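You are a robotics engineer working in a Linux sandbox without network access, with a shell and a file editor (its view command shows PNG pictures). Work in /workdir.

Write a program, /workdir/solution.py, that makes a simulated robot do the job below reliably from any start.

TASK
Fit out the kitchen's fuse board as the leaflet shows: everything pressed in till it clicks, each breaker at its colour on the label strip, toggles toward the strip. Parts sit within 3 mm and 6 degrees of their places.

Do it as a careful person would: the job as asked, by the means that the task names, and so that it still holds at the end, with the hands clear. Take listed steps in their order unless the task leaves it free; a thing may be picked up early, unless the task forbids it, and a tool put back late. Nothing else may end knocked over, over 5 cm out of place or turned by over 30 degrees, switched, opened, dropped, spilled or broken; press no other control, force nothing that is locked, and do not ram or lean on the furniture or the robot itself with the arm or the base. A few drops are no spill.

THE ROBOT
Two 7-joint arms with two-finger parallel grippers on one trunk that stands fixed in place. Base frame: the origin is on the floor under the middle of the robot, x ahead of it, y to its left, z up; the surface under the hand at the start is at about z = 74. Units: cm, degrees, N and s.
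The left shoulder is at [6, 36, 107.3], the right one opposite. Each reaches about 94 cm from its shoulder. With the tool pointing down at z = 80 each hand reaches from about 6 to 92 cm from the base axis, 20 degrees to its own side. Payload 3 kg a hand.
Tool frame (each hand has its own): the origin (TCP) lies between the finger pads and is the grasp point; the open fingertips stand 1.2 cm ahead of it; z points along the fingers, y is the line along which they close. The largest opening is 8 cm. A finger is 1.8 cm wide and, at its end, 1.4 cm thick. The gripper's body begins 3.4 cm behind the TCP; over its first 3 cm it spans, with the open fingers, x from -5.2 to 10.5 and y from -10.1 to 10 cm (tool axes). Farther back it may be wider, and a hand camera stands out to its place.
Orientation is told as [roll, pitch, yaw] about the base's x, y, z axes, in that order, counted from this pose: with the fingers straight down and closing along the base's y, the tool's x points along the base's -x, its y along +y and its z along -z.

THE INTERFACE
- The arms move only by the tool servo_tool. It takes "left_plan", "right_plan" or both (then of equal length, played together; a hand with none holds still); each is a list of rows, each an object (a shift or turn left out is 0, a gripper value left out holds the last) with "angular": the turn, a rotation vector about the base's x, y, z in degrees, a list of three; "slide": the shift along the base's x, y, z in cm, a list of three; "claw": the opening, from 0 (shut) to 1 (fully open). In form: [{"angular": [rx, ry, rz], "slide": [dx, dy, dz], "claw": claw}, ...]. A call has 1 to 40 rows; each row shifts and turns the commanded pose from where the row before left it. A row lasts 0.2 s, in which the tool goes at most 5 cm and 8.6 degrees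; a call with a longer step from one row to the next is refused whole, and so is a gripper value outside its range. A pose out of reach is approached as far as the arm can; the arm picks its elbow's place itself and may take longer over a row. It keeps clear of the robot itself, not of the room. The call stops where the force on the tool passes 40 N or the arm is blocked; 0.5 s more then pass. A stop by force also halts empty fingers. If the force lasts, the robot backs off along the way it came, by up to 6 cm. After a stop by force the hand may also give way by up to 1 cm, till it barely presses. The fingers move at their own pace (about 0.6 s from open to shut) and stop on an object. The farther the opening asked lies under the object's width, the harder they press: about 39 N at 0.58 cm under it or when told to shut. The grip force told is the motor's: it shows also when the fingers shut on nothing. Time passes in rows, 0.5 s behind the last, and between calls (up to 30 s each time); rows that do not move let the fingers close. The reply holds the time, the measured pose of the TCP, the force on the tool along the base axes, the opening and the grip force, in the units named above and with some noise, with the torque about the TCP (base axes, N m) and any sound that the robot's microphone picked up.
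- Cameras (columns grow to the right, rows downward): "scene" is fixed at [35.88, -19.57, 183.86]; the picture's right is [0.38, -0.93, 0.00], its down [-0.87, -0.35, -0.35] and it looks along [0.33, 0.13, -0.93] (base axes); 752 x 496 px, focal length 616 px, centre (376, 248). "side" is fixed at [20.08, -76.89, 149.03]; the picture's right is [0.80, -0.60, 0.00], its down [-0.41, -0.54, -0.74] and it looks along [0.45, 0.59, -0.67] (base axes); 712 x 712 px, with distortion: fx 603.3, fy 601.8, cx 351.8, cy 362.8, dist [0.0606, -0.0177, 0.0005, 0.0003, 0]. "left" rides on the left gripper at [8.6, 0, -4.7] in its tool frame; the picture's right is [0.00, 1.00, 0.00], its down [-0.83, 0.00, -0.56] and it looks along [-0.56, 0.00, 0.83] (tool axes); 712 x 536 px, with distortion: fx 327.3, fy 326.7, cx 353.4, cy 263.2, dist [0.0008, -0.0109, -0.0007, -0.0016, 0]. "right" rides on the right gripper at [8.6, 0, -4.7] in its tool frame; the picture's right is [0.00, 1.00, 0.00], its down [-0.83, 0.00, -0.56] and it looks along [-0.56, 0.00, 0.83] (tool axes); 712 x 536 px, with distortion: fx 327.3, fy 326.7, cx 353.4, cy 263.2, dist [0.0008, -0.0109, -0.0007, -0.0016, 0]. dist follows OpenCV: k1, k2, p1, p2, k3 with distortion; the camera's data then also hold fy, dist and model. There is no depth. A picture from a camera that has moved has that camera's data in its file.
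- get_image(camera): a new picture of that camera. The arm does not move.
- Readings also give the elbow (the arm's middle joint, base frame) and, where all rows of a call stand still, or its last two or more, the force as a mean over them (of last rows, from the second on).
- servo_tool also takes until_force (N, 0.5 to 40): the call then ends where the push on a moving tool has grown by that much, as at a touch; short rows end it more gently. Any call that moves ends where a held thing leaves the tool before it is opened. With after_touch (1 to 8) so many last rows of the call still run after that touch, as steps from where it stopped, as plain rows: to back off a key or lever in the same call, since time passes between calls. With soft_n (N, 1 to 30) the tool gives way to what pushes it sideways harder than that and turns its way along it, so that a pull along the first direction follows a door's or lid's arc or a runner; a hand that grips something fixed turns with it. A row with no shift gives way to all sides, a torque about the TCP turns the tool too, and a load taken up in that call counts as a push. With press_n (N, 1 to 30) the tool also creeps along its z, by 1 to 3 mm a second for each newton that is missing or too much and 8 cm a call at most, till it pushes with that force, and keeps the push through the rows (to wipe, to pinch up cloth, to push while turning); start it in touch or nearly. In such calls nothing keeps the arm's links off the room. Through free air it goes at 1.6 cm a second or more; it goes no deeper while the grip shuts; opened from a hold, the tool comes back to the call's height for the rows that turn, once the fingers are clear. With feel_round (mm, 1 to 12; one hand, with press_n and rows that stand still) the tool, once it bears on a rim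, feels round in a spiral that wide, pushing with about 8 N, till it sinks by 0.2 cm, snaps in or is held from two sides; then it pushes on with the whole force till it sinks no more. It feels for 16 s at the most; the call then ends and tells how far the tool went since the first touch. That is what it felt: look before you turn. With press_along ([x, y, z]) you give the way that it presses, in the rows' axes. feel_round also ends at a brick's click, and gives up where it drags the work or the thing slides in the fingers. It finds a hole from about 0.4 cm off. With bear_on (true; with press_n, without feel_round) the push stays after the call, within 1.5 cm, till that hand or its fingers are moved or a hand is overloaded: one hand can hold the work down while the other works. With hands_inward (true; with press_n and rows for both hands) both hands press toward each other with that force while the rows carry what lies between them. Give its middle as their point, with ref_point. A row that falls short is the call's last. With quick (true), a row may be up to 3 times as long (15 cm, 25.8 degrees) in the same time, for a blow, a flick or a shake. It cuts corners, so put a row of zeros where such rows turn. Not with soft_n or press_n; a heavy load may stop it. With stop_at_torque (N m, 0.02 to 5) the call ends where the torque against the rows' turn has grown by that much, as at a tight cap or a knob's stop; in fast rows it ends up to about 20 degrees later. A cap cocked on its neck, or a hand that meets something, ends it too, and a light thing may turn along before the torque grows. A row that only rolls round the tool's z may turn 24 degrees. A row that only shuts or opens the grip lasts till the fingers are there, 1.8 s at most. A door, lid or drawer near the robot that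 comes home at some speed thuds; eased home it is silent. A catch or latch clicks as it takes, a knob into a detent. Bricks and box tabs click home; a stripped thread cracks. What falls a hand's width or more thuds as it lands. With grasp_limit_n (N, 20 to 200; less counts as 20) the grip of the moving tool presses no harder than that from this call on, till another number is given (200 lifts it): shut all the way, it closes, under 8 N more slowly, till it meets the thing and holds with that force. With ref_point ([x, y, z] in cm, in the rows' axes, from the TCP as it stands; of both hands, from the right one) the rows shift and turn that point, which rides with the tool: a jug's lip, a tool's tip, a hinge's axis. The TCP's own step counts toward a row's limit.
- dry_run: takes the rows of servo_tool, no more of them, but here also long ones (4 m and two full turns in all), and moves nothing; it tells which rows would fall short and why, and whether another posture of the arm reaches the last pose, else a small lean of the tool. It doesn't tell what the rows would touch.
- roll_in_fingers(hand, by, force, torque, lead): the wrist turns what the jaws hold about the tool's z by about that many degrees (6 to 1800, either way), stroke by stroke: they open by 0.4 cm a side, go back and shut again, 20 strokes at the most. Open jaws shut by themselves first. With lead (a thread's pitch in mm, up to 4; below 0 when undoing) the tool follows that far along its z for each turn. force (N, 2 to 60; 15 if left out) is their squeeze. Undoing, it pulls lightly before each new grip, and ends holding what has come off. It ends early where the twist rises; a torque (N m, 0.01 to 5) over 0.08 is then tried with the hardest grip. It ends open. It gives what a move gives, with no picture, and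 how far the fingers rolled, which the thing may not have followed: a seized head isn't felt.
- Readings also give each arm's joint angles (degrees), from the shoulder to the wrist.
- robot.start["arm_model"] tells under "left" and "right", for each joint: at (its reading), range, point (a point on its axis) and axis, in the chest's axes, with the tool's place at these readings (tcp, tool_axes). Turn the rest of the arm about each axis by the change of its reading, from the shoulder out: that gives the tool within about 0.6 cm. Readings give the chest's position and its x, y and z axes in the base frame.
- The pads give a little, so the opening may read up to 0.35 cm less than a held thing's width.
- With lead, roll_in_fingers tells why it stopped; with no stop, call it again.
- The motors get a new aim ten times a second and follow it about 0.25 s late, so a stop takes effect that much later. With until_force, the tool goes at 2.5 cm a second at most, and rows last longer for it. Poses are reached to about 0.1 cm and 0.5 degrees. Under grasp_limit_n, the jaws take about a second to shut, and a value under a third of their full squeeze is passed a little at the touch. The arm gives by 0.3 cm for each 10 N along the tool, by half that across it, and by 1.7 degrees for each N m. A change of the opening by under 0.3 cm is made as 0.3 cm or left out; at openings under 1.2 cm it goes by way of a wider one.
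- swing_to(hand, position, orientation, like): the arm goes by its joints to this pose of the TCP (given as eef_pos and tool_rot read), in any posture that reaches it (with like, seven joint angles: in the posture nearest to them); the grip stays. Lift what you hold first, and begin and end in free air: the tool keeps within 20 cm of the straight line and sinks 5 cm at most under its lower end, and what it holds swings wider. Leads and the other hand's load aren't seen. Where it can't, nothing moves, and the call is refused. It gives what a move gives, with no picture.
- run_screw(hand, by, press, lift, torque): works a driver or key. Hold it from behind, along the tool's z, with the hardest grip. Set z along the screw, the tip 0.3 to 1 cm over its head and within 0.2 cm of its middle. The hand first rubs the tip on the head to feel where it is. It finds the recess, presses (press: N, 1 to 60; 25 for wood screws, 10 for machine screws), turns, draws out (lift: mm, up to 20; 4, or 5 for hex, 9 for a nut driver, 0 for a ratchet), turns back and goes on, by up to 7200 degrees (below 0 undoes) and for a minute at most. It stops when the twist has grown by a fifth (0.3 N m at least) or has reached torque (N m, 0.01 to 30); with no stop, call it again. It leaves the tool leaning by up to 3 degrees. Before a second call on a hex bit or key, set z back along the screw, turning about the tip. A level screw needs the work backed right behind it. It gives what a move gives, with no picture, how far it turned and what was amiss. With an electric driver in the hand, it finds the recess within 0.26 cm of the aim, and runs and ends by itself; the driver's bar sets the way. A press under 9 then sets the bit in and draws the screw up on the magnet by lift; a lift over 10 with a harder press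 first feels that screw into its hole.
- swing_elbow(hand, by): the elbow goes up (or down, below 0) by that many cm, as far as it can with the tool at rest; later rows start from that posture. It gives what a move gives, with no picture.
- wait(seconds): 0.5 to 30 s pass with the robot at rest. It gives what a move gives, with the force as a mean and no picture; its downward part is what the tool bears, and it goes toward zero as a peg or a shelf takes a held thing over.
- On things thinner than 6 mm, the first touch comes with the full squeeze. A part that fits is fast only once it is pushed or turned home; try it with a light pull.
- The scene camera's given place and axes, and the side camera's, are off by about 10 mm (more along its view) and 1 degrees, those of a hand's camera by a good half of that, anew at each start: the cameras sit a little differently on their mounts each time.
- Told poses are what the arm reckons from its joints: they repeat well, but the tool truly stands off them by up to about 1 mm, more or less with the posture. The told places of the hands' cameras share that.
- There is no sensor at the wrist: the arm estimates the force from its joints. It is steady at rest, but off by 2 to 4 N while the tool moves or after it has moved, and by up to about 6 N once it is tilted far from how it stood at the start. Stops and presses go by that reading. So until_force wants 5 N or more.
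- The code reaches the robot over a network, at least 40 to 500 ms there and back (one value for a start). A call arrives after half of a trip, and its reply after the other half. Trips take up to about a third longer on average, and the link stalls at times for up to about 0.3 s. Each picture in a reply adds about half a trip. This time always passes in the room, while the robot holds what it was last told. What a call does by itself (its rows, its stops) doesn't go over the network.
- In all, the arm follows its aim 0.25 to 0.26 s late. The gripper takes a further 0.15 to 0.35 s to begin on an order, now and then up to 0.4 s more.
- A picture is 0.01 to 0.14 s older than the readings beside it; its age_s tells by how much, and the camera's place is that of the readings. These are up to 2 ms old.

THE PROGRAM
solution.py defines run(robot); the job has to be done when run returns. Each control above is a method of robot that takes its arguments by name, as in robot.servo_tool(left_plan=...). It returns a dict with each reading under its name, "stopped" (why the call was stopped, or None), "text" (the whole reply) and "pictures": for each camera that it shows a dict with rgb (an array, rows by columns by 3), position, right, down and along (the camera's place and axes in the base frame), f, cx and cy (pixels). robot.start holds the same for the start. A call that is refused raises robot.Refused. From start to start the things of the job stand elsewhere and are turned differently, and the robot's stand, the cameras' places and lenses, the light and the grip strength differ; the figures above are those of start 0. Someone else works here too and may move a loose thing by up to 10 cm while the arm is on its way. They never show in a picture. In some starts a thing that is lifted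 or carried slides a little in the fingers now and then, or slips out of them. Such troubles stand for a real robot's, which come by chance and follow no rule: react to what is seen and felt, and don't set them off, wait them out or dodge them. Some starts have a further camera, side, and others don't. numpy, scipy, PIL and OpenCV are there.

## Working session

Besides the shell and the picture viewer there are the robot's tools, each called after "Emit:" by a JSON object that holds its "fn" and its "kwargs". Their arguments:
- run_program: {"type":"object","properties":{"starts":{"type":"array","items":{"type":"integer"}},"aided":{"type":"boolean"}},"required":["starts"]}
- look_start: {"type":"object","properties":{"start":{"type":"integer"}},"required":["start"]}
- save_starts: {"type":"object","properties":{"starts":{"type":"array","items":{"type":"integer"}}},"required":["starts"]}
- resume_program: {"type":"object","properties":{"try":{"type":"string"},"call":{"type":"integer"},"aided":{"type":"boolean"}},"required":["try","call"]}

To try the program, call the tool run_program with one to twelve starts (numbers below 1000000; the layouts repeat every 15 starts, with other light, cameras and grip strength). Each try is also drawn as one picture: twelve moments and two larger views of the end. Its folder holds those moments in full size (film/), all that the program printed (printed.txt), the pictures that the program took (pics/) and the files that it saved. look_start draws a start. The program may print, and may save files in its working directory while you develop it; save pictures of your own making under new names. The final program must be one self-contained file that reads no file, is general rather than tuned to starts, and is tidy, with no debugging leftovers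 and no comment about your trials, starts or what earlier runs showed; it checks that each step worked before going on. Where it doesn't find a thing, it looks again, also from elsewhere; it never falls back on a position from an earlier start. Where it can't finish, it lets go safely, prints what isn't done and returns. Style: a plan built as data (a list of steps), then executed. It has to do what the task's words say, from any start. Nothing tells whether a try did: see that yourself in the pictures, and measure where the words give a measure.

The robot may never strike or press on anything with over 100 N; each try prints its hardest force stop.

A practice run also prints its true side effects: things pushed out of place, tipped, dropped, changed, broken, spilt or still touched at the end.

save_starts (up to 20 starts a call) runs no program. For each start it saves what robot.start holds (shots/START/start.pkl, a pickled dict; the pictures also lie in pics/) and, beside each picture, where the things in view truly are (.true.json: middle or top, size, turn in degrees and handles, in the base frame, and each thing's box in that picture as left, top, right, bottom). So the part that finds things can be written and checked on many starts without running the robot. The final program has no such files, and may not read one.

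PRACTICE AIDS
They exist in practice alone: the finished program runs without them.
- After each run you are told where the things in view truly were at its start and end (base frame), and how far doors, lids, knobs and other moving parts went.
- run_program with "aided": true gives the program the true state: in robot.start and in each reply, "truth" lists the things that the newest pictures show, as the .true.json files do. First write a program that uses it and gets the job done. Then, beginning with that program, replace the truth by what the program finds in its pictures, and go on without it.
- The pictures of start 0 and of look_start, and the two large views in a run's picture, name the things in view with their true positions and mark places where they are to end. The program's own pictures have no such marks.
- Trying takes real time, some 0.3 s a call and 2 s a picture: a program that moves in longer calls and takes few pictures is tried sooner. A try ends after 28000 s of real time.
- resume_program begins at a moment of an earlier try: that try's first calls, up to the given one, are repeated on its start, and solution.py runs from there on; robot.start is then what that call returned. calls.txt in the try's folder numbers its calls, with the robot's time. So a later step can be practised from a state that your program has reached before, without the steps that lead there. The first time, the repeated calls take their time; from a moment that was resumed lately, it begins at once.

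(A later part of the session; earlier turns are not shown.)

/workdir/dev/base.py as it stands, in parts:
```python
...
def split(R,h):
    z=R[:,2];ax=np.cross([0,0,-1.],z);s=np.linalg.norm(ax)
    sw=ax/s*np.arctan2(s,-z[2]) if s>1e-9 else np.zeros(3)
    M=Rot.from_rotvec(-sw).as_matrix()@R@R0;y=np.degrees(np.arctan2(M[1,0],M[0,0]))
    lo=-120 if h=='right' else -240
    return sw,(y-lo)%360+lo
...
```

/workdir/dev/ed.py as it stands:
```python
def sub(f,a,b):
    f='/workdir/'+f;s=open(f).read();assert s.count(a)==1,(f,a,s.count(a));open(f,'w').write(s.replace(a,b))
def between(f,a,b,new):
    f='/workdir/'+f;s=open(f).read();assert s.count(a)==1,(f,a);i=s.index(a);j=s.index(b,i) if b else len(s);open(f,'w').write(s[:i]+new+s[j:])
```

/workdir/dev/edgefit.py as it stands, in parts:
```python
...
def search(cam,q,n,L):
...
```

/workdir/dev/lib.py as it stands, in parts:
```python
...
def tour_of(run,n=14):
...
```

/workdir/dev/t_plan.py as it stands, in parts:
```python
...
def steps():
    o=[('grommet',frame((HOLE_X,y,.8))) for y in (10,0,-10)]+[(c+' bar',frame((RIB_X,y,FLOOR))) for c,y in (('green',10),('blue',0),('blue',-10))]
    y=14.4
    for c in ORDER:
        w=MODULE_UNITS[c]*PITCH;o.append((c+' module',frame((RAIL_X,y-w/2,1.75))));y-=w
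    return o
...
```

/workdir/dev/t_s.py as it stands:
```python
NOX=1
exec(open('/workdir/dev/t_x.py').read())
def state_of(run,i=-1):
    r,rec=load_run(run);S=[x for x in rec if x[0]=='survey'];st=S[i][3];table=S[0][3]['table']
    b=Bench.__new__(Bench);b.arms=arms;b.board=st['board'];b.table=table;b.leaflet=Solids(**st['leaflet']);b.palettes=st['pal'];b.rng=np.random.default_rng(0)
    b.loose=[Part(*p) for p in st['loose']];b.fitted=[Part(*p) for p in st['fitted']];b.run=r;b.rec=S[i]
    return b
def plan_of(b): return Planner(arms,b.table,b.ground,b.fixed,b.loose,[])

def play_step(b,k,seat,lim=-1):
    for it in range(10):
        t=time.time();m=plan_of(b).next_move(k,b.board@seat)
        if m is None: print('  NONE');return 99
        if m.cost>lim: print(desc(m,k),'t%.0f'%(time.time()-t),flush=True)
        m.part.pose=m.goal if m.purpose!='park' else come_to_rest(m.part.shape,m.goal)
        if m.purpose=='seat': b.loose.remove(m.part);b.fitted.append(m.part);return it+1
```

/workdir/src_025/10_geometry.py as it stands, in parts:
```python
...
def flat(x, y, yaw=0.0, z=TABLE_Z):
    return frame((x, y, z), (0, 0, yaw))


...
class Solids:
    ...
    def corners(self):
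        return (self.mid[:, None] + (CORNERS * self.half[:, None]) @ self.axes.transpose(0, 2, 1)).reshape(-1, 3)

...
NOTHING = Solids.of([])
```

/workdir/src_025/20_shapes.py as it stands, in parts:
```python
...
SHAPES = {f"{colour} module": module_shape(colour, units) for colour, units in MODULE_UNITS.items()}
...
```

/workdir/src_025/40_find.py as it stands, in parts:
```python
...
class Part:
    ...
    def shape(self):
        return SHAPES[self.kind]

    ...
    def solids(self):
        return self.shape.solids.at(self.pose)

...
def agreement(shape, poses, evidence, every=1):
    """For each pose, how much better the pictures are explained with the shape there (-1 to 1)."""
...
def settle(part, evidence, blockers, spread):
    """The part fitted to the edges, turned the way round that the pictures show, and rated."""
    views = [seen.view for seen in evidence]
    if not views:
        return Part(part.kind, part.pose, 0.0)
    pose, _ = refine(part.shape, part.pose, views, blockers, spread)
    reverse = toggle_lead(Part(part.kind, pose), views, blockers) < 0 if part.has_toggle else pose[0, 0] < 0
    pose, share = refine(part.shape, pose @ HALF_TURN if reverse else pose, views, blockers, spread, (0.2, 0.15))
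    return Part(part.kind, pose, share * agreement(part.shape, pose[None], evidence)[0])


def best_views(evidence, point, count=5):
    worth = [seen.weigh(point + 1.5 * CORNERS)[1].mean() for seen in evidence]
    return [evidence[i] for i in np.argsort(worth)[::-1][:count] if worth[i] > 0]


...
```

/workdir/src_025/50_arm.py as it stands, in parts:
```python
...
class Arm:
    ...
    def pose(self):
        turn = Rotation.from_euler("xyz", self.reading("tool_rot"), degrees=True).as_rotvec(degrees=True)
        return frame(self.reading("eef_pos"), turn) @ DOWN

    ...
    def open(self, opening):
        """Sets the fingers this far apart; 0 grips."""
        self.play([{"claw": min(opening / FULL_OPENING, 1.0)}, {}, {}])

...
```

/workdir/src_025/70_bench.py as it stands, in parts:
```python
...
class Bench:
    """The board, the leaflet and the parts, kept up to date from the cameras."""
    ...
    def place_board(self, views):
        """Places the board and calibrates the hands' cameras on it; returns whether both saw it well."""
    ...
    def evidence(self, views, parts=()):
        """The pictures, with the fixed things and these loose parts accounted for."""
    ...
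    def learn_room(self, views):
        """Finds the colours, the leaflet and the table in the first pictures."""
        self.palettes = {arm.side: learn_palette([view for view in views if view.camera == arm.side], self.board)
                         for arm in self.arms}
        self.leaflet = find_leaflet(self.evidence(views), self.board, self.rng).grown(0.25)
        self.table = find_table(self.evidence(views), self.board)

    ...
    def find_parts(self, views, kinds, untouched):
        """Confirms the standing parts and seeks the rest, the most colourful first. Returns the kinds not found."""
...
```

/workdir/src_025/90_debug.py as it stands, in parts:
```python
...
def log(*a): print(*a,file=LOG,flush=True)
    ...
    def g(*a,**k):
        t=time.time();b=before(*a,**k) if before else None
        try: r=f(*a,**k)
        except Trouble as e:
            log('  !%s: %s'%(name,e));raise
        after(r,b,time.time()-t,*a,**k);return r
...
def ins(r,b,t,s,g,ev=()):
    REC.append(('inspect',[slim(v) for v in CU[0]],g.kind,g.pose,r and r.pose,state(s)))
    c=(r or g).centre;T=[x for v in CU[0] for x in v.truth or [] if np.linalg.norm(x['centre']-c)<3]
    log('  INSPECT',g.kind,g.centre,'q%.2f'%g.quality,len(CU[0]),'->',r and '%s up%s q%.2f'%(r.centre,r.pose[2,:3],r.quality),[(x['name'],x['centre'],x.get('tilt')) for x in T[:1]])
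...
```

```bash
cd /workdir; export OMP_NUM_THREADS=1; cat > dev/t_riv.py <<'E'
exec(open('/workdir/dev/t_s.py').read())
def fresh(run):
    V=tour_of(run);b=Bench.__new__(Bench);b.arms=arms;b.rng=np.random.default_rng(0);b.board=flat(75,-17);b.mounts={};b.leaflet=NOTHING;b.loose=[];b.fitted=[]
    l=open(glob.glob('/workdir/runs/%s*'%run)[0]+'/log.txt').readline().split('[')[1].split(']')[0].split();b.board=flat(float(l[0]),float(l[1]))
    assert b.place_board(V);b.learn_room(V);b.close_ups=lambda p:[];return b,V
KINDS=[k for k,_ in steps()]
if __name__=='__main__' and 'NORIV' not in globals():
  for run in sys.argv[1:]:
    b,V=fresh(run);miss=b.find_parts(V,KINDS,True);ev=b.evidence(V);out=[]
    for p in b.loose:
        near=best_views(ev,p.centre)
        m={k:agreement(SHAPES[k],p.pose[None],near)[0] for k in SHAPES if np.allclose(SHAPES[k].solids.half[0],p.shape.solids.half[0])}
        if len(m)>1:
            own=m.pop(p.kind);r=max(m,key=m.get);out.append((round(own-m[r],2),p.kind[:3]+p.kind[-3],r[:3]))
    print(run,miss,sorted(out)[:6],flush=True)
E
(python3 dev/t_riv.py 025_start76 025_start77 025_start78 025_start79 025_start80 025_start81 025_start82 025_start83 024_start17 024_start44 > /tmp/a.txt 2>&1 &) ; python3 dev/t_riv.py 024_start59 024_start64 024_start65 024_start69 024_start70 024_start71 024_start72 024_start75 020_start45 020_start61 2>&1 | sed 's/np.float[0-9]*//g'; sleep 20; sed 's/np.float[0-9]*//g' /tmp/a.txt
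```

```text
Traceback (most recent call last):
  File "/workdir/dev/t_riv.py", line 9, in <module>
    b,V=fresh(run);miss=b.find_parts(V,KINDS,True);ev=b.evidence(V);out=[]
        ~~~~~^^^^^
  File "/workdir/dev/t_riv.py", line 4, in fresh
    l=open(glob.glob('/workdir/runs/%s*'%run)[0]+'/log.txt').readline().split('[')[1].split(']')[0].split();b.board=flat(float(l[0]),float(l[1]))
                                                                                                                         ~~~~~^^^^^^
ValueError: could not convert string to float: '40.01,'
Traceback (most recent call last):
  File "/workdir/dev/t_riv.py", line 9, in <module>
    b,V=fresh(run);miss=b.find_parts(V,KINDS,True);ev=b.evidence(V);out=[]
        ~~~~~^^^^^
  File "/workdir/dev/t_riv.py", line 4, in fresh
    l=open(glob.glob('/workdir/runs/%s*'%run)[0]+'/log.txt').readline().split('[')[1].split(']')[0].split();b.board=flat(float(l[0]),float(l[1]))
                                                                                                                         ~~~~~^^^^^^
ValueError: could not convert string to float: '40.0,'
```

```bash
cd /workdir; export OMP_NUM_THREADS=1; python3 - <<'E'
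exec(open('dev/ed.py').read())
sub('dev/t_riv.py',"open(glob.glob('/workdir/runs/%s*'%run)[0]+'/log.txt').readline().split","next(l for l in open(glob.glob('/workdir/runs/%s*'%run)[0]+'/log.txt') if l.startswith('board')).split")
E
(python3 dev/t_riv.py 025_start76 025_start77 025_start78 025_start79 025_start80 025_start81 025_start82 025_start83 024_start17 024_start44 > /tmp/a.txt 2>&1 &) ; python3 dev/t_riv.py 024_start59 024_start64 024_start65 024_start69 024_start70 024_start71 024_start72 024_start75 020_start45 020_start61 2>&1 | sed 's/np.float[0-9]*//g'; sleep 20; sed 's/np.float[0-9]*//g' /tmp/a.txt
```

```text
024_start59 [] [((0.2), 'orau', 'whi'), ((0.21), 'bluu', 'gre'), ((0.22), 'orau', 'gre'), ((0.23), 'redu', 'bla'), ((0.24), 'puru', 'blu'), ((0.25), 'blau', 'red')]
024_start64 [] [((0.22), 'orau', 'gre'), ((0.22), 'puru', 'blu'), ((0.23), 'orau', 'gre'), ((0.24), 'bluu', 'pur'), ((0.24), 'puru', 'blu'), ((0.25), 'greu', 'whi')]
024_start65 [] [((0.2), 'orau', 'gre'), ((0.21), 'blau', 'red'), ((0.21), 'puru', 'blu'), ((0.23), 'puru', 'blu'), ((0.24), 'bluu', 'gre'), ((0.24), 'greu', 'whi')]
024_start69 [] [((0.19), 'orau', 'whi'), ((0.19), 'puru', 'whi'), ((0.22), 'blau', 'red'), ((0.22), 'greu', 'blu'), ((0.22), 'greu', 'whi'), ((0.22), 'orau', 'whi')]
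024_start70 [] [((0.22), 'blau', 'red'), ((0.22), 'greu', 'blu'), ((0.22), 'orau', 'gre'), ((0.23), 'blau', 'red'), ((0.23), 'greu', 'blu'), ((0.23), 'puru', 'blu')]
024_start71 [] [((0.21), 'puru', 'blu'), ((0.21), 'puru', 'blu'), ((0.22), 'orau', 'gre'), ((0.22), 'orau', 'gre'), ((0.23), 'blau', 'red'), ((0.23), 'greu', 'blu')]
024_start72 [] [((0.21), 'greu', 'whi'), ((0.21), 'puru', 'blu'), ((0.22), 'blau', 'red'), ((0.22), 'orau', 'gre'), ((0.23), 'greu', 'blu'), ((0.23), 'orau', 'gre')]
024_start75 [] [((0.23), 'blau', 'red'), ((0.23), 'orau', 'gre'), ((0.23), 'puru', 'blu'), ((0.23), 'puru', 'blu'), ((0.24), 'greu', 'blu'), ((0.24), 'orau', 'gre')]
020_start45 [] [((0.22), 'greu', 'whi'), ((0.22), 'orau', 'gre'), ((0.23), 'greu', 'whi'), ((0.23), 'orau', 'gre'), ((0.23), 'puru', 'blu'), ((0.24), 'puru', 'blu')]
020_start61 [] [((0.2), 'puru', 'blu'), ((0.21), 'puru', 'blu'), ((0.23), 'orau', 'gre'), ((0.24), 'greu', 'blu'), ((0.24), 'puru', 'blu'), ((0.25), 'bluu', 'gre')]
025_start76 [] [((-0.28), 'puru', 'blu'), ((-0.25), 'bluu', 'pur'), ((0.2), 'orau', 'gre'), ((0.21), 'puru', 'blu'), ((0.22), 'puru', 'blu'), ((0.25), 'greu', 'blu')]
025_start77 [] [((0.2), 'orau', 'gre'), ((0.22), 'puru', 'blu'), ((0.23), 'greu', 'blu'), ((0.23), 'puru', 'blu'), ((0.23), 'puru', 'blu'), ((0.24), 'greu', 'blu')]
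025_start78 [] [((0.22), 'greu', 'whi'), ((0.23), 'blau', 'red'), ((0.23), 'puru', 'blu'), ((0.23), 'puru', 'blu'), ((0.24), 'blau', 'red'), ((0.24), 'greu', 'whi')]
025_start79 [] [((0.2), 'puru', 'blu'), ((0.23), 'greu', 'whi'), ((0.23), 'orau', 'gre'), ((0.23), 'orau', 'gre'), ((0.25), 'blau', 'red'), ((0.25), 'puru', 'blu')]
025_start80 [] [((0.18), 'orau', 'gre'), ((0.2), 'puru', 'blu'), ((0.21), 'greu', 'whi'), ((0.21), 'puru', 'blu'), ((0.24), 'orau', 'gre'), ((0.25), 'greu', 'blu')]
025_start81 [] [((0.2), 'puru', 'whi'), ((0.21), 'puru', 'blu'), ((0.22), 'blau', 'red'), ((0.23), 'greu', 'whi'), ((0.23), 'orau', 'gre'), ((0.23), 'puru', 'whi')]
025_start82 [] [((0.19), 'puru', 'whi'), ((0.22), 'orau', 'gre'), ((0.22), 'puru', 'blu'), ((0.23), 'greu', 'blu'), ((0.24), 'orau', 'gre'), ((0.24), 'puru', 'blu')]
025_start83 [] [((0.21), 'blau', 'red'), ((0.22), 'puru', 'blu'), ((0.22), 'puru', 'blu'), ((0.23), 'greu', 'blu'), ((0.24), 'greu', 'blu'), ((0.24), 'orau', 'gre')]
024_start17 [] [((0.2), 'orau', 'gre'), ((0.21), 'greu', 'blu'), ((0.21), 'puru', 'blu'), ((0.23), 'blau', 'red'), ((0.23), 'puru', 'blu'), ((0.24), 'orau', 'whi')]
024_start44 [] [((0.22), 'orau', 'gre'), ((0.22), 'orau', 'gre'), ((0.24), 'blau', 'red'), ((0.24), 'bluu', 'whi'), ((0.24), 'puru', 'blu'), ((0.24), 'puru', 'whi')]
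```

```bash
cd /workdir; python3 - <<'E'
exec(open('dev/ed.py').read())
sub('src/40_find.py','''    return Part(part.kind, pose, share * agreement(part.shape, pose[None], evidence)[0])
''','''    merits = {kind: agreement(shape, pose[None], evidence)[0] for kind, shape in SHAPES.items()
              if np.allclose(shape.solids.half[0], part.shape.solids.half[0])}
    other_colour = max(merits.values()) > merits[part.kind] + 0.02
    return Part(part.kind, pose, 0.0 if other_colour else share * merits[part.kind])
''')
E
grep -v "^    c" runs/025_start83/log.txt | grep -n -A40 "STEP blue bar middle" | cut -c1-260 | head -70; cat runs/025_start83/printed.txt | head -30
```

```text
50:STEP blue bar middle rib
51-MOVE c256 for blue bar middle rib: left blue bar [83.31 23.58 75.25] w7.0/8.0 tilt10 head-25 st67.4 -> park[ 59.49 -13.44] up0 tilt10 head0 st62.7 cost 10.4 t7.6
52-  place [-0.01 -0.    0.  ]/[ 0.  -0.  -0.2] share 0.93 True
53-  !set_down: the part left the fingers
54-  INSPECT blue bar [83.32 23.54 75.05] q0.41 4 -> [83.31 23.5  75.25] up[0. 0. 1.] q0.45 [('blue neutral bar', [83.4, 23.5, 75.2], 0)]
55-parts t28 missing [] redu(74.8,3.2,5 q0.57) puru(72.1,-59.9,27 q0.61) bluu(63.7,19.8,-4 q0.52) orau(75.9,12.8,2 q0.62) greu(69.7,8.3,-8 q0.64) puru(62.6,-49.6,2 q0.56) puru(61.7,15.6,-8 q0.53) orau(76.6,-48.4,18 q0.54) greu(60.6,-40.1,-36 q0.63) blau(60.1,1
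56-MOVE c316 for blue bar middle rib: left blue bar [83.31 23.5  75.25] w7.0/8.0 tilt10 head-206 st67.4 -> park[ 59.49 -13.44] up0 tilt10 head-180 st62.7 cost 11.5 t3.9
57-  place [ 0.04 -0.02 -0.  ]/[-0.  -0.  -0.3] share 0.92 True
58-  hold [-0.07 -0.02  0.02]/[-0.1  0.5  0.1] share 0.86 of 2
59-MOVE c335 for blue bar middle rib: right blue bar [ 59.49 -13.44  75.25] w7.0/8.0 tilt0 head0 st50.5 -> SEAT tilt0 head0 st66.9 cost 0.2 t5.7
60-  place [0.05 0.08 0.  ]/[-0.  -0.  -0.2] share 0.94 True
61-parts t5 missing ['blue bar'] redu(74.8,3.2,4 q0.56) puru(72.1,-59.9,28 q0.63) bluu(63.7,19.8,-4 q0.52) orau(75.9,12.8,3 q0.61) greu(69.7,8.3,-8 q0.59) puru(62.6,-49.6,2 q0.55) puru(61.7,15.6,-8 q0.52) orau(76.6,-48.4,18 q0.57) greu(60.6,-40.1,-36 q0.63) bl
62-  INSPECT blue bar [81.98  6.69 75.25] q0.33 4 -> [81.99  6.71 75.25] up[ 0. -0.  1.] q0.57 []
63-parts t36 missing ['blue bar'] redu(74.8,3.2,5 q0.53) puru(72.0,-59.9,27 q0.67) bluu(63.7,19.8,-3 q0.55) orau(75.9,12.8,3 q0.57) greu(69.7,8.3,-8 q0.59) puru(62.6,-49.6,2 q0.66) puru(61.6,15.6,-8 q0.58) orau(76.6,-48.4,18 q0.60) greu(60.6,-40.1,-36 q0.66) b
64-MOVE c431 for blue bar middle rib: left green module [69.69  8.28 77.63] w4.5/6.1 tilt0 head-98 st61.1 -> park[77.49 30.06] up0 tilt0 head-60 st63.4 cost 0.5 t4.8
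65-  place [ 0.03 -0.03  0.  ]/[-0.  0. -0.] share 0.90 True
66-  hold [-0.05 -0.03  0.1 ]/[ 0.4  0.3 -0.1] share 0.95 of 2
67-MOVE c447 for blue bar middle rib: left blue bar [81.99  6.71 75.25] w1.4/3.0 tilt10 head-77 st70.4 -> park[ 59.49 -13.44] up0 tilt10 head-60 st59.6 cost 16.8 t1.6
68-  place [0.01 0.02 0.  ]/[-0.  -0.  -0.1] share 0.93 True
69-  hold [-0.01 -0.11 -0.  ]/[ 0.5  0.2 -0.1] share 0.90 of 2
70-MOVE c464 for blue bar middle rib: right blue bar [ 59.49 -13.44  75.25] w7.0/8.0 tilt5 head30 st49.0 -> SEAT tilt5 head0 st65.4 cost 0.6 t6.4
71-  place [ 0.07  0.07 -0.  ]/[ 0.  -0.  -0.3] share 0.84 True
72-  hold [0.05 0.08 0.02]/[ 0.2 -1.2  0. ] share 0.89 of 2
73-  seat [0.01 0.05 0.03] [-0.02 -0.02 -0.01] share 0.96
74-  hold [ 0.01 -0.01  0.03]/[-0.  -0.7 -0.1] share 0.89 of 2
75-  seat [ 0.14 -0.   -0.08] [-0.01  0.1   0.01] share 0.88
76-  FEEL blue bar touch [0.12 0.07 0.54]/[-0.   0.2 -0.4] end [0.11 0.06 0.12]/[-0.1 -1.1 -0.5]
77-  PRESS blue bar touch [0.11 0.06 0.12]/[-0.1 -1.1 -0.5] end [ 0.09  0.04 -0.01]/[-0.1 -1.7 -0.3] click True
78-STEP blue bar right rib
79-  !choose: no blue bar was found
80-parts t4 missing ['blue bar'] redu(74.8,3.2,4 q0.56) puru(72.0,-59.9,27 q0.59) bluu(63.7,19.8,-4 q0.51) orau(75.9,12.9,3 q0.63) greu(77.5,30.1,30 q0.60) puru(62.7,-49.6,2 q0.55) puru(61.7,15.7,-8 q0.49) orau(76.6,-48.4,18 q0.54) greu(60.5,-40.2,-37 q0.62) b
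81-parts t5 missing ['blue bar'] redu(74.8,3.2,5 q0.57) puru(72.1,-59.9,27 q0.65) bluu(63.7,19.8,-3 q0.56) orau(75.9,12.9,3 q0.61) greu(77.5,30.1,30 q0.64) puru(62.6,-49.6,2 q0.68) puru(61.6,15.7,-8 q0.59) orau(76.6,-48.4,18 q0.61) greu(60.5,-40.2,-36 q0.66) b
82-  !choose: no blue bar was found
83-parts t9 missing ['blue bar'] redu(74.8,3.2,5 q0.57) puru(72.0,-59.9,28 q0.64) bluu(63.7,19.8,-4 q0.50) orau(75.9,12.9,2 q0.62) greu(77.5,30.1,30 q0.61) puru(62.6,-49.6,1 q0.58) puru(61.7,15.7,-8 q0.49) orau(76.6,-48.4,18 q0.56) greu(60.5,-40.1,-36 q0.63) b
84-parts t9 missing ['blue bar'] redu(74.8,3.2,5 q0.56) puru(72.1,-59.9,27 q0.68) bluu(63.7,19.8,-3 q0.56) orau(75.9,12.8,2 q0.58) greu(77.5,30.1,30 q0.66) puru(62.6,-49.6,2 q0.70) puru(61.6,15.6,-8 q0.60) orau(76.6,-48.4,18 q0.62) greu(60.5,-40.1,-36 q0.67) b
85-  !choose: no blue bar was found
86-parts t9 missing ['blue bar'] redu(74.8,3.2,5 q0.57) puru(72.1,-59.9,27 q0.63) bluu(63.7,19.8,-3 q0.49) orau(75.9,12.9,3 q0.61) greu(77.4,30.1,30 q0.62) puru(62.6,-49.6,2 q0.55) puru(61.7,15.6,-8 q0.46) orau(76.6,-48.4,18 q0.56) greu(60.5,-40.1,-36 q0.63) b
87-parts t7 missing ['blue bar'] redu(74.8,3.2,5 q0.54) puru(72.0,-59.9,27 q0.67) bluu(63.7,19.8,-3 q0.56) orau(75.9,12.8,3 q0.60) greu(77.5,30.1,30 q0.67) puru(62.6,-49.6,2 q0.67) puru(61.6,15.7,-8 q0.60) orau(76.5,-48.4,19 q0.62) greu(60.5,-40.1,-36 q0.67) b
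88-  !choose: no blue bar was found
89-parts t5 missing ['blue bar'] redu(74.8,3.2,4 q0.56) puru(72.1,-59.9,27 q0.63) bluu(63.7,19.8,-4 q0.49) orau(75.9,12.8,2 q0.62) greu(77.4,30.0,31 q0.59) puru(62.6,-49.6,2 q0.56) puru(61.6,15.7,-8 q0.47) orau(76.6,-48.4,18 q0.57) greu(60.5,-40.1,-36 q0.64) b
90-parts t6 missing ['blue bar'] redu(74.8,3.2,5 q0.54) puru(72.1,-59.9,27 q0.68) bluu(63.7,19.8,-4 q0.59) orau(75.9,12.9,2 q0.61) greu(77.5,30.1,30 q0.65) puru(62.6,-49.6,2 q0.69) puru(61.6,15.7,-8 q0.61) orau(76.6,-48.4,18 q0.66) greu(60.5,-40.1,-36 q0.69) b
middle hole: test drop of the grommet; looking again.
middle rib: the part left the fingers; looking again.
middle rib: the part left the fingers; looking again.
right rib: no blue bar was found; looking again.
right rib: no blue bar was found; looking again.
right rib: no blue bar was found; looking again.
right rib: no blue bar was found; looking again.
right rib: no blue bar was found; looking again.
right rib: no blue bar was found; looking again.
right rib: no blue bar was found; looking again.
right rib: no blue bar was found; looking again.
FAILED blue bar right rib no blue bar was found
label 7 of the strip: test drop of the white module; looking again.
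label 11 of the strip: the hand met something on its way; looking again.
label 11 of the strip: the part left the fingers; looking again.
label 11 of the strip: the orange module is not where it was seen; looking again.
label 11 of the strip: the hand met something on its way; looking again.
label 11 of the strip: the hand met something on its way; looking again.
label 11 of the strip: the hand met something on its way; looking again.
label 11 of the strip: the hand met something on its way; looking again.
label 11 of the strip: the hand met something on its way down to the orange module; looking again.
FAILED orange module label 11 of the strip the hand met something on its way
Stopped: the hand met something on its way. Not fitted: orange module at label 11 of the strip; green module at label 12 of the strip; white module at label 13 of the strip
real 8120 s, 3179 calls
```

```bash
cd /workdir; awk '/^MOVE c335/{f=1} f{print; if(++n>14) exit}' runs/025_start83/log.txt | cut -c1-330; echo; grep -n -B4 -A3 "left the tool" runs/025_start8[23]/log.txt | cut -c1-300 | head -80
```

```text
MOVE c335 for blue bar middle rib: right blue bar [ 59.49 -13.44  75.25] w7.0/8.0 tilt0 head0 st50.5 -> SEAT tilt0 head0 st66.9 cost 0.2 t5.7
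    c336 r n3  [40.03, -63.03, 103.24] [-0.1, 0.2, 0.0] F [0.7, -0.7, -0.9] op 8.0 0.1 t 706.2 
    c337 r n19  [59.41, -13.33, 83.66] [0.1, 0.0, 0.0] F [0.0, -1.0, -0.5] op 8.0 0.1 t 710.7 
    c338 elbow right [7.5, 27.1, 15.1, 120.6, -12.0, 33.6, 31.1] None
  place [0.05 0.08 0.  ]/[-0.  -0.  -0.2] share 0.94 True
    c340 r n2  [59.51, -13.38, 83.66] [0.2, 0.0, -0.1] F [-1.3, -2.5, 0.9] op 8.0 0.0 t 713.2 
    c341 r n18 until=6  [59.54, -13.37, 75.56] [-0.4, 0.0, -0.1] F [0.3, -0.3, -0.4] op 8.0 0.1 t 717.4 
    c342 r n2 until=8  [59.53, -13.41, 75.46] [0.2, 0.0, -0.6] F [-0.2, -0.6, -1.0] op 8.0 0.1 t 718.5 
    c343 r n3  [59.53, -13.4, 75.46] [0.2, 0.0, -0.6] F [-0.2, -0.8, -0.7] op 6.94 37.5 t 720.3 
    c344 r n9  [70.12, -15.39, 85.06] [0.0, 0.0, 0.0] F [0.7, -0.8, -0.6] op 0.0 29.4 t 722.6 ['heard: thud, thud', 'stopped in row 7 (right hand): the held thing left the tool; the commanded pose is now the']
    c345 r n3  [70.12, -15.38, 85.06] [0.0, 0.0, 0.0] F [0.8, -1.5, -0.8] op 8.0 0.0 t 724.5 
    c346 r n2  [70.15, -15.37, 88.04] [0.0, 0.0, 0.0] F [-1.7, 0.3, 1.4] op 8.0 0.1 t 725.5 
    c347 r n3  [70.15, -15.37, 88.01] [0.0, 0.0, 0.0] F [-1.8, 0.2, 1.3] op 8.0 0.0 t 726.8 
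    c348 r n19  [75.03, -57.01, 102.27] [-0.1, -0.1, 89.9] F [-0.6, -0.2, -1.3] op 8.0 0.0 t 731.2 
    c349 elbow right [-28.9, 35.0, 16.4, 76.8, -9.8, 69.5, -101.7] None

runs/025_start82/log.txt-539-    c605 l n2  [75.78, 6.19, 83.73] [-0.1, -5.1, -70.3] F [-0.2, 0.8, 0.1] op 6.08 0.0 t 1344.0 
runs/025_start82/log.txt-540-    c606 l n9 until=6  [75.66, 6.26, 80.03] [-0.1, -5.1, -70.3] F [-0.7, 0.9, -0.5] op 6.08 0.1 t 1346.5 
runs/025_start82/log.txt-541-    c607 l n2 until=8  [75.75, 6.19, 80.01] [-0.1, -5.1, -70.3] F [-0.5, 0.9, -1.2] op 6.08 0.0 t 1347.5 
runs/025_start82/log.txt-542-    c608 l n3  [75.76, 6.23, 80.0] [0.2, -4.7, -70.3] F [-1.0, 0.8, -1.5] op 4.5 42.4 t 1349.1 
runs/025_start82/log.txt:543:    c609 l n8  [72.69, -1.86, 89.1] [0.0, -4.9, -84.4] F [1.5, 1.0, -0.6] op 0.0 33.6 t 1351.1 ['stopped in row 6 (left hand): the held thing left the tool; the commanded pose is now the ']
runs/025_start82/log.txt-544-  !press_home: the part left the fingers
runs/025_start82/log.txt-545-    c610 l n3  [72.7, -1.87, 89.09] [0.0, -5.0, -84.3] F [1.6, 1.0, -0.5] op 6.08 0.2 t 1353.0 
runs/025_start82/log.txt-546-    c611 l n2  [72.7, -1.87, 89.09] [0.0, -5.0, -84.3] F [1.7, 1.0, -0.7] op 6.08 0.0 t 1354.0 
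--
runs/025_start82/log.txt-631-    c704 r n2  [59.39, 11.29, 85.72] [-0.2, 0.1, 85.4] F [1.2, -0.4, 0.7] op 6.08 0.0 t 1541.9 
runs/025_start82/log.txt-632-    c705 r n13 until=6  [59.37, 11.33, 79.96] [0.1, 0.0, 85.8] F [0.0, -0.4, 1.2] op 6.08 0.0 t 1545.2 
runs/025_start82/log.txt-633-    c706 r n2 until=8  [59.35, 11.34, 80.1] [0.1, 0.0, 85.8] F [-0.1, -0.1, 0.8] op 6.08 0.0 t 1546.2 
runs/025_start82/log.txt-634-    c707 r n3  [59.34, 11.34, 80.08] [0.1, 0.0, 85.8] F [-0.4, -0.3, 0.9] op 4.5 42.7 t 1547.9 
runs/025_start82/log.txt:635:    c708 r n9  [59.35, 11.24, 90.76] [-0.2, -0.3, 85.8] F [-1.5, -0.5, 0.9] op 3.49 0.0 t 1549.2 ['stopped in row 4 (right hand): the held thing left the tool; the commanded pose is now the']
runs/025_start82/log.txt-636-    c709 r n3  [59.38, 11.22, 90.73] [0.0, -0.1, 85.8] F [-0.2, -0.1, 0.7] op 6.16 0.0 t 1550.8 
runs/025_start82/log.txt-637-    c710 r n2  [59.38, 11.22, 90.74] [0.0, -0.1, 85.8] F [-0.2, -0.2, 0.8] op 6.16 0.0 t 1551.8 
runs/025_start82/log.txt-638-    c711 r n3  [59.38, 11.22, 90.74] [0.0, -0.1, 85.8] F [-0.2, -0.2, 0.8] op 7.99 0.0 t 1553.5 
--
runs/025_start82/log.txt-771-    c844 r n2  [74.82, -55.83, 85.83] [0.1, -0.1, 85.6] F [0.5, -0.7, -0.6] op 6.08 0.1 t 1802.4 
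runs/025_start82/log.txt-772-    c845 r n13 until=6  [74.95, -55.81, 79.91] [0.1, -0.1, 85.6] F [0.0, -0.7, 0.0] op 6.08 0.0 t 1805.6 
runs/025_start82/log.txt-773-    c846 r n2 until=8  [74.92, -55.82, 80.1] [-0.4, 0.1, 85.6] F [0.5, -0.3, -0.8] op 6.08 0.0 t 1806.7 
runs/025_start82/log.txt-774-    c847 r n3  [74.91, -55.82, 80.07] [-0.3, 0.1, 85.6] F [0.5, -0.4, -0.8] op 4.5 42.4 t 1809.0 
runs/025_start82/log.txt:775:    c848 r n16  [71.62, -18.68, 91.02] [0.1, 0.5, 89.9] F [-0.8, -0.9, -0.7] op 0.76 0.1 t 1812.7 ['heard: thud', 'stopped in row 16 (right hand): the held thing left the tool; the commanded pose is now th']
runs/025_start82/log.txt-776-  !press_home: the part left the fingers
runs/025_start82/log.txt-777-    c849 r n3  [71.6, -18.68, 91.01] [0.1, 0.4, 90.0] F [-0.7, 0.0, -0.5] op 6.12 0.1 t 1814.5 
runs/025_start82/log.txt-778-    c850 r n2  [71.6, -18.68, 91.02] [0.1, 0.4, 90.0] F [-0.6, 0.0, -0.5] op 6.12 0.0 t 1815.6 
--
runs/025_start82/log.txt-1076-    c1178 r n2  [66.98, 8.74, 83.77] [0.3, 0.0, 59.9] F [-0.8, 0.0, 0.6] op 6.08 0.0 t 2526.8 
runs/025_start82/log.txt-1077-    c1179 r n9 until=6  [66.97, 8.77, 80.04] [-0.2, 0.0, 59.8] F [-1.0, -1.1, 0.3] op 6.08 0.0 t 2529.3 
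runs/025_start82/log.txt-1078-    c1180 r n2 until=8  [66.94, 8.78, 79.92] [-0.2, 0.0, 59.8] F [-0.8, -1.2, 0.4] op 6.08 0.0 t 2530.3 
runs/025_start82/log.txt-1079-    c1181 r n3  [66.95, 8.78, 79.93] [-0.2, 0.0, 59.8] F [-0.6, -1.2, 0.5] op 4.5 43.3 t 2532.5 
runs/025_start82/log.txt:1080:    c1182 r n16  [66.98, 8.76, 89.21] [-0.3, -0.1, 59.8] F [-1.7, -0.2, -1.4] op 0.0 29.2 t 2533.9 ['stopped in row 4 (right hand): the held thing left the tool; the commanded pose is now the']
runs/025_start82/log.txt-1081-  !press_home: the part left the fingers
runs/025_start82/log.txt-1082-    c1183 r n3  [66.97, 8.79, 89.24] [-0.3, -0.2, 59.9] F [-1.6, -0.5, -1.2] op 6.12 0.0 t 2535.7 
runs/025_start82/log.txt-1083-    c1184 r n2  [66.97, 8.79, 89.24] [-0.3, -0.2, 59.9] F [-1.6, -0.5, -1.1] op 6.12 0.2 t 2536.8 
--
runs/025_start83/log.txt-241-    c260 l n2  [83.31, 23.61, 83.65] [0.0, -10.1, -25.4] F [0.3, 0.6, 1.0] op 7.95 0.1 t 547.9 
runs/025_start83/log.txt-242-    c261 l n18 until=6  [83.33, 23.57, 75.69] [-0.2, -9.7, -25.4] F [1.6, 0.5, -0.6] op 7.95 0.0 t 552.1 
runs/025_start83/log.txt-243-    c262 l n2 until=8  [83.31, 23.57, 75.68] [0.1, -10.1, -25.4] F [1.4, 0.2, -0.8] op 7.95 0.1 t 553.2 
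runs/025_start83/log.txt-244-    c263 l n3  [83.32, 23.6, 75.59] [0.0, -10.1, -25.4] F [1.4, 0.2, -1.2] op 6.94 38.2 t 554.8 
runs/025_start83/log.txt:245:    c264 l n17  [80.38, 18.94, 85.21] [0.3, -10.0, -22.6] F [1.9, 0.0, 0.2] op 0.0 12.1 t 556.7 ['stopped in row 5 (left hand): the held thing left the tool; the commanded pose is now the ']
runs/025_start83/log.txt-246-  !set_down: the part left the fingers
runs/025_start83/log.txt-247-    c265 l n3  [80.39, 18.93, 85.22] [0.3, -10.0, -22.6] F [1.7, 0.6, -0.3] op 7.97 0.1 t 558.7 
runs/025_start83/log.txt-248-    c266 l n2  [80.37, 18.95, 87.99] [0.3, -10.0, -22.6] F [1.6, -1.2, -0.1] op 7.97 0.0 t 559.8 
--
runs/025_start83/log.txt-306-    c340 r n2  [59.51, -13.38, 83.66] [0.2, 0.0, -0.1] F [-1.3, -2.5, 0.9] op 8.0 0.0 t 713.2 
runs/025_start83/log.txt-307-    c341 r n18 until=6  [59.54, -13.37, 75.56] [-0.4, 0.0, -0.1] F [0.3, -0.3, -0.4] op 8.0 0.1 t 717.4 
runs/025_start83/log.txt-308-    c342 r n2 until=8  [59.53, -13.41, 75.46] [0.2, 0.0, -0.6] F [-0.2, -0.6, -1.0] op 8.0 0.1 t 718.5 
runs/025_start83/log.txt-309-    c343 r n3  [59.53, -13.4, 75.46] [0.2, 0.0, -0.6] F [-0.2, -0.8, -0.7] op 6.94 37.5 t 720.3 
runs/025_start83/log.txt:310:    c344 r n9  [70.12, -15.39, 85.06] [0.0, 0.0, 0.0] F [0.7, -0.8, -0.6] op 0.0 29.4 t 722.6 ['heard: thud, thud', 'stopped in row 7 (right hand): the held thing left the tool; the commanded pose is now the']
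runs/025_start83/log.txt-311-    c345 r n3  [70.12, -15.38, 85.06] [0.0, 0.0, 0.0] F [0.8, -1.5, -0.8] op 8.0 0.0 t 724.5 
runs/025_start83/log.txt-312-    c346 r n2  [70.15, -15.37, 88.04] [0.0, 0.0, 0.0] F [-1.7, 0.3, 1.4] op 8.0 0.1 t 725.5 
runs/025_start83/log.txt-313-    c347 r n3  [70.15, -15.37, 88.01] [0.0, 0.0, 0.0] F [-1.8, 0.2, 1.3] op 8.0 0.0 t 726.8 
--
runs/025_start83/log.txt-1393-    c1707 r n2  [67.26, 8.64, 83.77] [-0.1, 0.2, 119.7] F [0.8, -1.1, -0.3] op 6.1 0.0 t 3600.6 
runs/025_start83/log.txt-1394-    c1708 r n9 until=6  [67.25, 8.77, 79.96] [0.3, -0.1, 120.2] F [-0.1, -1.8, 0.5] op 6.1 0.0 t 3603.1 
runs/025_start83/log.txt-1395-    c1709 r n2 until=8  [67.27, 8.64, 80.04] [-0.3, -0.3, 119.7] F [-1.1, -1.7, -0.2] op 6.1 0.0 t 3604.2 
runs/025_start83/log.txt-1396-    c1710 r n3  [67.26, 8.64, 80.02] [-0.3, -0.3, 119.7] F [-0.8, -1.7, -0.2] op 4.5 37.9 t 3606.3 
runs/025_start83/log.txt:1397:    c1711 r n16  [67.28, 8.63, 90.6] [-0.4, -0.3, 119.7] F [-0.6, -0.8, -0.4] op 0.0 29.9 t 3607.8 ['stopped in row 4 (right hand): the held thing left the tool; the commanded pose is now the']
runs/025_start83/log.txt-1398-  !press_home: the part left the fingers
runs/025_start83/log.txt-1399-    c1712 r n3  [67.28, 8.66, 90.65] [-0.5, -0.3, 119.7] F [-1.3, -1.1, -0.5] op 6.1 0.0 t 3609.7 
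runs/025_start83/log.txt-1400-    c1713 r n2  [67.28, 8.66, 90.65] [-0.5, -0.3, 119.7] F [-1.4, -1.3, -0.6] op 6.1 0.0 t 3610.7 
```

```bash
cd /workdir; export OMP_NUM_THREADS=1; grep -h "^MOVE" runs/024_*/log.txt | grep -o "park\[[^]]*\]" | tr -d 'park[]' | awk '{printf "(%d,%d) ", $1,$2}'; echo; cat > /tmp/t.py <<'E'
exec(open('/workdir/dev/t_s.py').read())
for run in ('024_start44','024_start59','025_start83'):
    b=state_of(run,0);g,m=b.table;P=g[m>0];print(run,P.min(0),P.max(0),b.leaflet.corners().min(0),b.leaflet.corners().max(0))
E
python3 /tmp/t.py; ls runs/025_start83/film
```

```text
(59,-9) (74,-67) (59,-9) (74,31) (59,-9) (79,-45) (80,-45) (65,-43) (62,-43) (62,-43) (70,8) (67,8) (67,8) (62,14) (59,-13) (61,-73) (68,-73) (76,-64) (59,-13) (59,-13) (62,15) (62,15) (59,-8) (59,-13) (78,-57) (60,-57) (60,-57) (71,-72) (66,-68) (67,-67) (69,-71) (59,-13) (59,-13) (63,13) (62,14) (59,-9) (74,-67) (76,-63) (59,-9) (59,-9) (67,8) (62,14) (62,14) (59,-9) (74,-69) (75,-64) (59,-13) (59,-13) (66,8) (62,14) (62,14) (59,-15) (75,-66) (75,-66) (59,-15) (59,-15) (60,13) (63,8) (65,10) (62,14) (59,-8) (59,-8) (59,-8) (59,-13) (66,9) (66,9) (59,-9) (59,-9) (80,31) (59,-13) (63,13) (62,14) (59,-9) (59,-18) (59,-18) (67,9) (67,9) (62,15) (59,0) (59,-8) (73,-71) (71,-67) (59,-8) (59,-13) (82,-53) (79,-55) (65,6) (74,-44) (76,-46) (67,12) (64,12) (67,9) (78,-64) (76,-65) 
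024_start44 [ 53.528 -81.002  74.   ] [102.528  46.498  74.   ] [ 87.736 -31.6    73.736] [120.738  13.824 102.271]
024_start59 [ 52.991 -81.034  74.   ] [102.491  46.466  74.   ] [ 87.669 -31.66   73.75 ] [120.737  13.779 102.338]
025_start83 [ 52.988 -80.94   74.   ] [102.488  46.56   74.   ] [ 88.413 -31.108  73.536] [109.792  10.199 102.332]
00_0s.png
01_121s.png
02_338s.png
03_656s.png
04_1119s.png
05_1699s.png
06_2582s.png
07_3351s.png
08_4140s.png
09_4834s.png
10_5943s.png
11_7181s.png
```

View /workdir/start0/pics/000_scene.png

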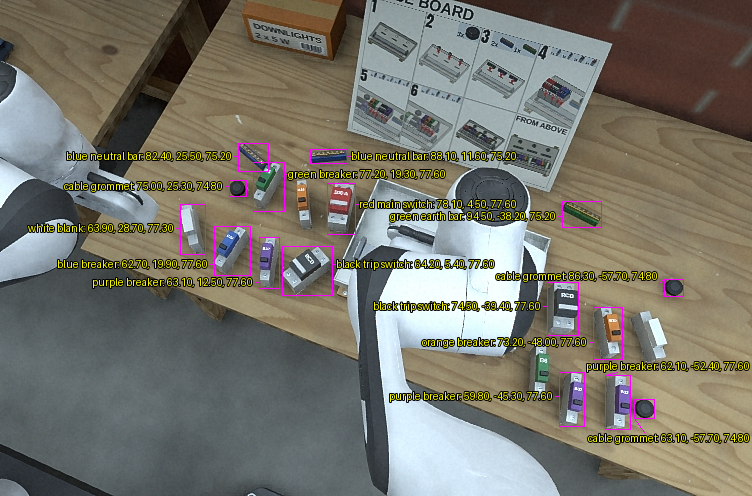

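```bash
cd /workdir; cat > dev/t_slips.py <<'E'
import glob,re,sys
for f in sorted(f for a in sys.argv[1:] for f in glob.glob('/workdir/runs/%s*/log.txt'%a)):
    L=open(f).read().split('\n');n=sum(l.startswith('MOVE') for l in L);print(f[14:-8],n,'moves')
    for i,l in enumerate(L):
        if 'left the tool' in l:
            mv=next(x for x in L[i::-1] if x.startswith('MOVE'));m=re.search(r': (\w+) ([\w ]+?) \[\s*([-\d.]+)\s+([-\d.]+).*w([\d.]+)/',mv)
            nx=next((x for x in L[i:] if x.startswith(('parts','MOVE'))),'');ins=[x for x in L[i:L.index(nx,i)] if 'INSPECT' in x and 'None' not in x.split('->')[1][:6]]
            print('   ',m.group(2),'w'+m.group(5),'from',m.group(3),m.group(4),'row',re.search(r'row (\d+)',l[l.index('stopped'):]).group(1),'of',re.search(r' n(\d+)',l).group(1),'at',re.search(r'\[[^]]*\]',l).group(0),'thud'*('thud' in l),'->',re.sub(r'\s+',' ',ins[-1].split('->')[1].split('q0')[0]) if ins else re.search(r'missing \[[^]]*\]',nx+'missing []').group(0))
E
python3 dev/t_slips.py 016 020 024 025
```

```text
016_start17 30 moves
    green module w4.5 from 78.99 21.36 row 7 of 13 at [74.66, 29.23, 89.33] thud -> missing []
    black module w4.5 from 73.4 -38.23 row 4 of 9 at [73.22, -37.24, 90.32]  -> missing []
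    orange module w4.5 from 74.3 33.1 row 5 of 12 at [72.9, 30.45, 89.4]  -> missing []
016_start18 34 moves
    blue module w4.5 from 63.11 20.98 row 4 of 15 at [63.14, 20.53, 90.73]  -> missing []
    green module w4.5 from 78.42 18.78 row 17 of 19 at [65.3, 11.79, 81.45]  -> missing []
016_start44 5 moves
016_start45 9 moves
    blue bar w1.4 from 82.48 25.4 row 16 of 16 at [59.5, -9.02, 85.1]  -> missing []
016_start50 9 moves
016_start51 24 moves
016_start52 13 moves
016_start53 30 moves
016_start54 0 moves
016_start55 8 moves
016_start56 12 moves
    blue bar w1.4 from 85.82 6.11 row 7 of 14 at [77.21, -0.3, 85.12]  -> missing []
016_start58 0 moves
020_start17 11 moves
    blue bar w7.0 from 59.53 -9. row 4 of 12 at [60.65, -10.07, 85.13]  -> missing []
020_start44 22 moves
020_start45 26 moves
020_start56 28 moves
    purple module w4.5 from 62.41 -47.71 row 4 of 12 at [62.51, -48.01, 90.66]  -> missing []
    white module w4.5 from 62.49 15.01 row 4 of 19 at [62.28, 14.86, 90.57]  -> missing []
020_start59 14 moves
    black module w4.5 from 71.49 -42.03 row 4 of 5 at [71.26, -42.11, 89.28]  -> missing []
020_start61 25 moves
020_start63 26 moves
    black module w4.5 from 61.28 5.77 row 4 of 10 at [61.49, 5.52, 89.82]  -> missing []
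020_start64 5 moves
    grommet w3.0 from 72.81 -61.89 row 15 of 20 at [79.99, -24.35, 85.75]  -> missing []
020_start65 12 moves
020_start66 29 moves
    red module w3.5 from 78.59 2.64 row 4 of 7 at [77.14, 1.05, 88.85]  -> missing []
    green module w4.5 from 66.52 -40.92 row 4 of 13 at [66.33, -41.19, 89.16]  -> missing []
    white module w4.5 from 64.81 26.19 row 5 of 19 at [62.33, 14.71, 87.26]  -> missing []
020_start67 31 moves
    blue bar w7.0 from 59.48 -9.03 row 4 of 10 at [61.31, -9.74, 85.03]  -> missing []
    black module w4.5 from 59.85 6.14 row 6 of 11 at [61.84, 3.42, 91.12]  -> missing []
020_start68 27 moves
024_start17 37 moves
    green bar w1.4 from 90.73 -39.85 row 14 of 14 at [72.24, -68.82, 85.19] thud ->  [81.63 14.12 75.25] up[ 0. -0. 1.] 
    black module w4.5 from 60.8 6.47 row 4 of 11 at [60.79, 6.21, 90.63]  ->  [60.59 1.5 76.45] up[-0. 0.98 0.2 ] 
    orange module w4.5 from 71.12 -45.3 row 4 of 14 at [71.12, -45.61, 89.92]  ->  [60.6 1.51 76.43] up[0. 0.98 0.2 ] 
    orange module w4.5 from 74.55 31.54 row 16 of 19 at [72.09, -6.99, 91.27]  ->  [60.59 1.5 76.45] up[-0. 0.98 0.2 ] 
024_start44 27 moves
024_start56 3 moves
    grommet w3.0 from 76.83 25.71 row 7 of 19 at [59.5, -9.02, 81.77]  -> missing []
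024_start59 33 moves
    orange module w4.5 from 75.8 -45.77 row 4 of 10 at [74.99, -46.6, 89.32]  ->  [ 75.83 -45.89 77.64] up[-0. -0. 1.] 
    green bar w7.0 from 71.49 -72.03 row 19 of 23 at [77.28, -19.58, 85.12]  ->  [ 60.97 -57.05 77.73] up[-0. -0. 1.] 
024_start64 29 moves
    green bar w7.0 from 76. -63.01 row 4 of 20 at [76.31, -59.9, 85.05]  ->  [ 77.07 -63.08 75.25] up[0. 0. 1.] 
024_start65 27 moves
024_start69 30 moves
    blue module w4.5 from 62.9 19.3 row 5 of 15 at [63.41, 17.11, 91.08]  ->  [62.77 28.95 77.3 ] up[-0. -0. 1.] 
    green module w4.5 from 65.49 10.47 row 5 of 17 at [65.61, 8.3, 91.07]  ->  [62.76 28.95 77.3 ] up[-0. -0. 1.] 
024_start70 25 moves
024_start71 25 moves
024_start72 26 moves
    blue bar w7.0 from 59.53 -18. row 4 of 10 at [61.36, -17.9, 85.16]  ->  [ 59.43 -16.47 75.25] up[ 0. -0. 1.] 
024_start73 5 moves
024_start75 38 moves
    grommet w3.0 from 86.42 -57.51 row 10 of 16 at [84.72, -35.25, 85.79] thud ->  [ 85.17 -40.24 74.83] up[-0. -0. 1.] 
    black module w4.5 from 74.57 -39.3 row 5 of 14 at [74.39, -37.63, 91.02]  ->  [ 79.16 -67.55 74.85] up[-0. 1. 0.] 
    orange module w4.5 from 76.1 11.46 row 6 of 13 at [75.61, 7.45, 91.17]  ->  [ 79.15 -67.55 74.85] up[0. 1. 0.] 
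    black module w4.5 from 74.67 -44.1 row 6 of 20 at [75.52, -46.52, 90.09]  ->  [ 79.17 -67.54 74.85] up[0. 1. 0.] 
    black module w4.5 from 76.04 -46.35 row 5 of 12 at [75.48, -43.13, 90.33]  ->  [ 76.2 -46.48 77.64] up[-0. -0. 1.] 
025_start76 12 moves
    blue bar w7.0 from 59.48 -16.56 row 7 of 10 at [69.31, -16.83, 85.06]  ->  [ 55.59 -17.72 74.69] up[-1. 0. 0.] 
025_start77 36 moves
    purple module w4.5 from 62.29 -48.07 row 10 of 10 at [62.68, -48.28, 90.71] thud ->  [ 65.61 -50.27 74.85] up[0. 1. 0.] 
025_start78 35 moves
025_start79 28 moves
025_start80 48 moves
    blue bar w7.0 from 83.8 21.33 row 17 of 17 at [59.47, -13.51, 85.09] thud ->  [ 57.4 -14.13 74.69] up[-1. -0. -0.] 
    green module w4.5 from 70.05 -67.5 row 6 of 29 at [70.07, -64.98, 90.94]  ->  [ 73.38 -40.32 74.85] up[ 0. 1. -0.] 
    green module w4.5 from 72.97 -70.46 row 19 of 31 at [72.11, -47.22, 91.15] thud ->  [ 73.37 -40.34 74.85] up[ 0. 1. -0.] 
025_start81 57 moves
    grommet w3.0 from 59.56 -13.53 row 26 of 31 at [79.63, -8.16, 85.78]  ->  [ 66.74 -67.14 74.83] up[ 0. -0. 1.] 
    black module w4.5 from 61.01 -61.63 row 4 of 14 at [61.13, -60.87, 88.96]  ->  [70.07 4.57 77.3 ] up[-0. 0. 1.] 
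    black module w4.5 from 68.5 -67.56 row 4 of 18 at [68.41, -66.64, 88.95]  -> missing []
025_start82 39 moves
    red module w4.5 from 75.64 6.53 row 6 of 8 at [72.69, -1.86, 89.1]  ->  [74.6 3.04 77.63] up[-0. 0. 1.] 
    purple module w4.5 from 59.21 11.54 row 4 of 9 at [59.35, 11.24, 90.76]  ->  [59.94 11.31 77.64] up[-0. 0. 1.] 
    white module w4.5 from 74.92 -55.5 row 16 of 16 at [71.62, -18.68, 91.02] thud -> missing ['white module']
    green module w4.5 from 67.06 9.01 row 4 of 16 at [66.98, 8.76, 89.21]  ->  [68.79 12.12 74.85] up[ 0. -1. 0.] 
025_start83 38 moves
    blue bar w7.0 from 83.31 23.58 row 5 of 17 at [80.38, 18.94, 85.21]  ->  [83.31 23.5 75.25] up[0. 0. 1.] 
    blue bar w7.0 from 59.49 -13.44 row 7 of 9 at [70.12, -15.39, 85.06] thud -> missing ['blue bar']
    orange module w4.5 from 67.11 8.85 row 4 of 16 at [67.28, 8.63, 90.6]  ->  [72.82 7.78 74.85] up[-0. 1. 0.] 
```

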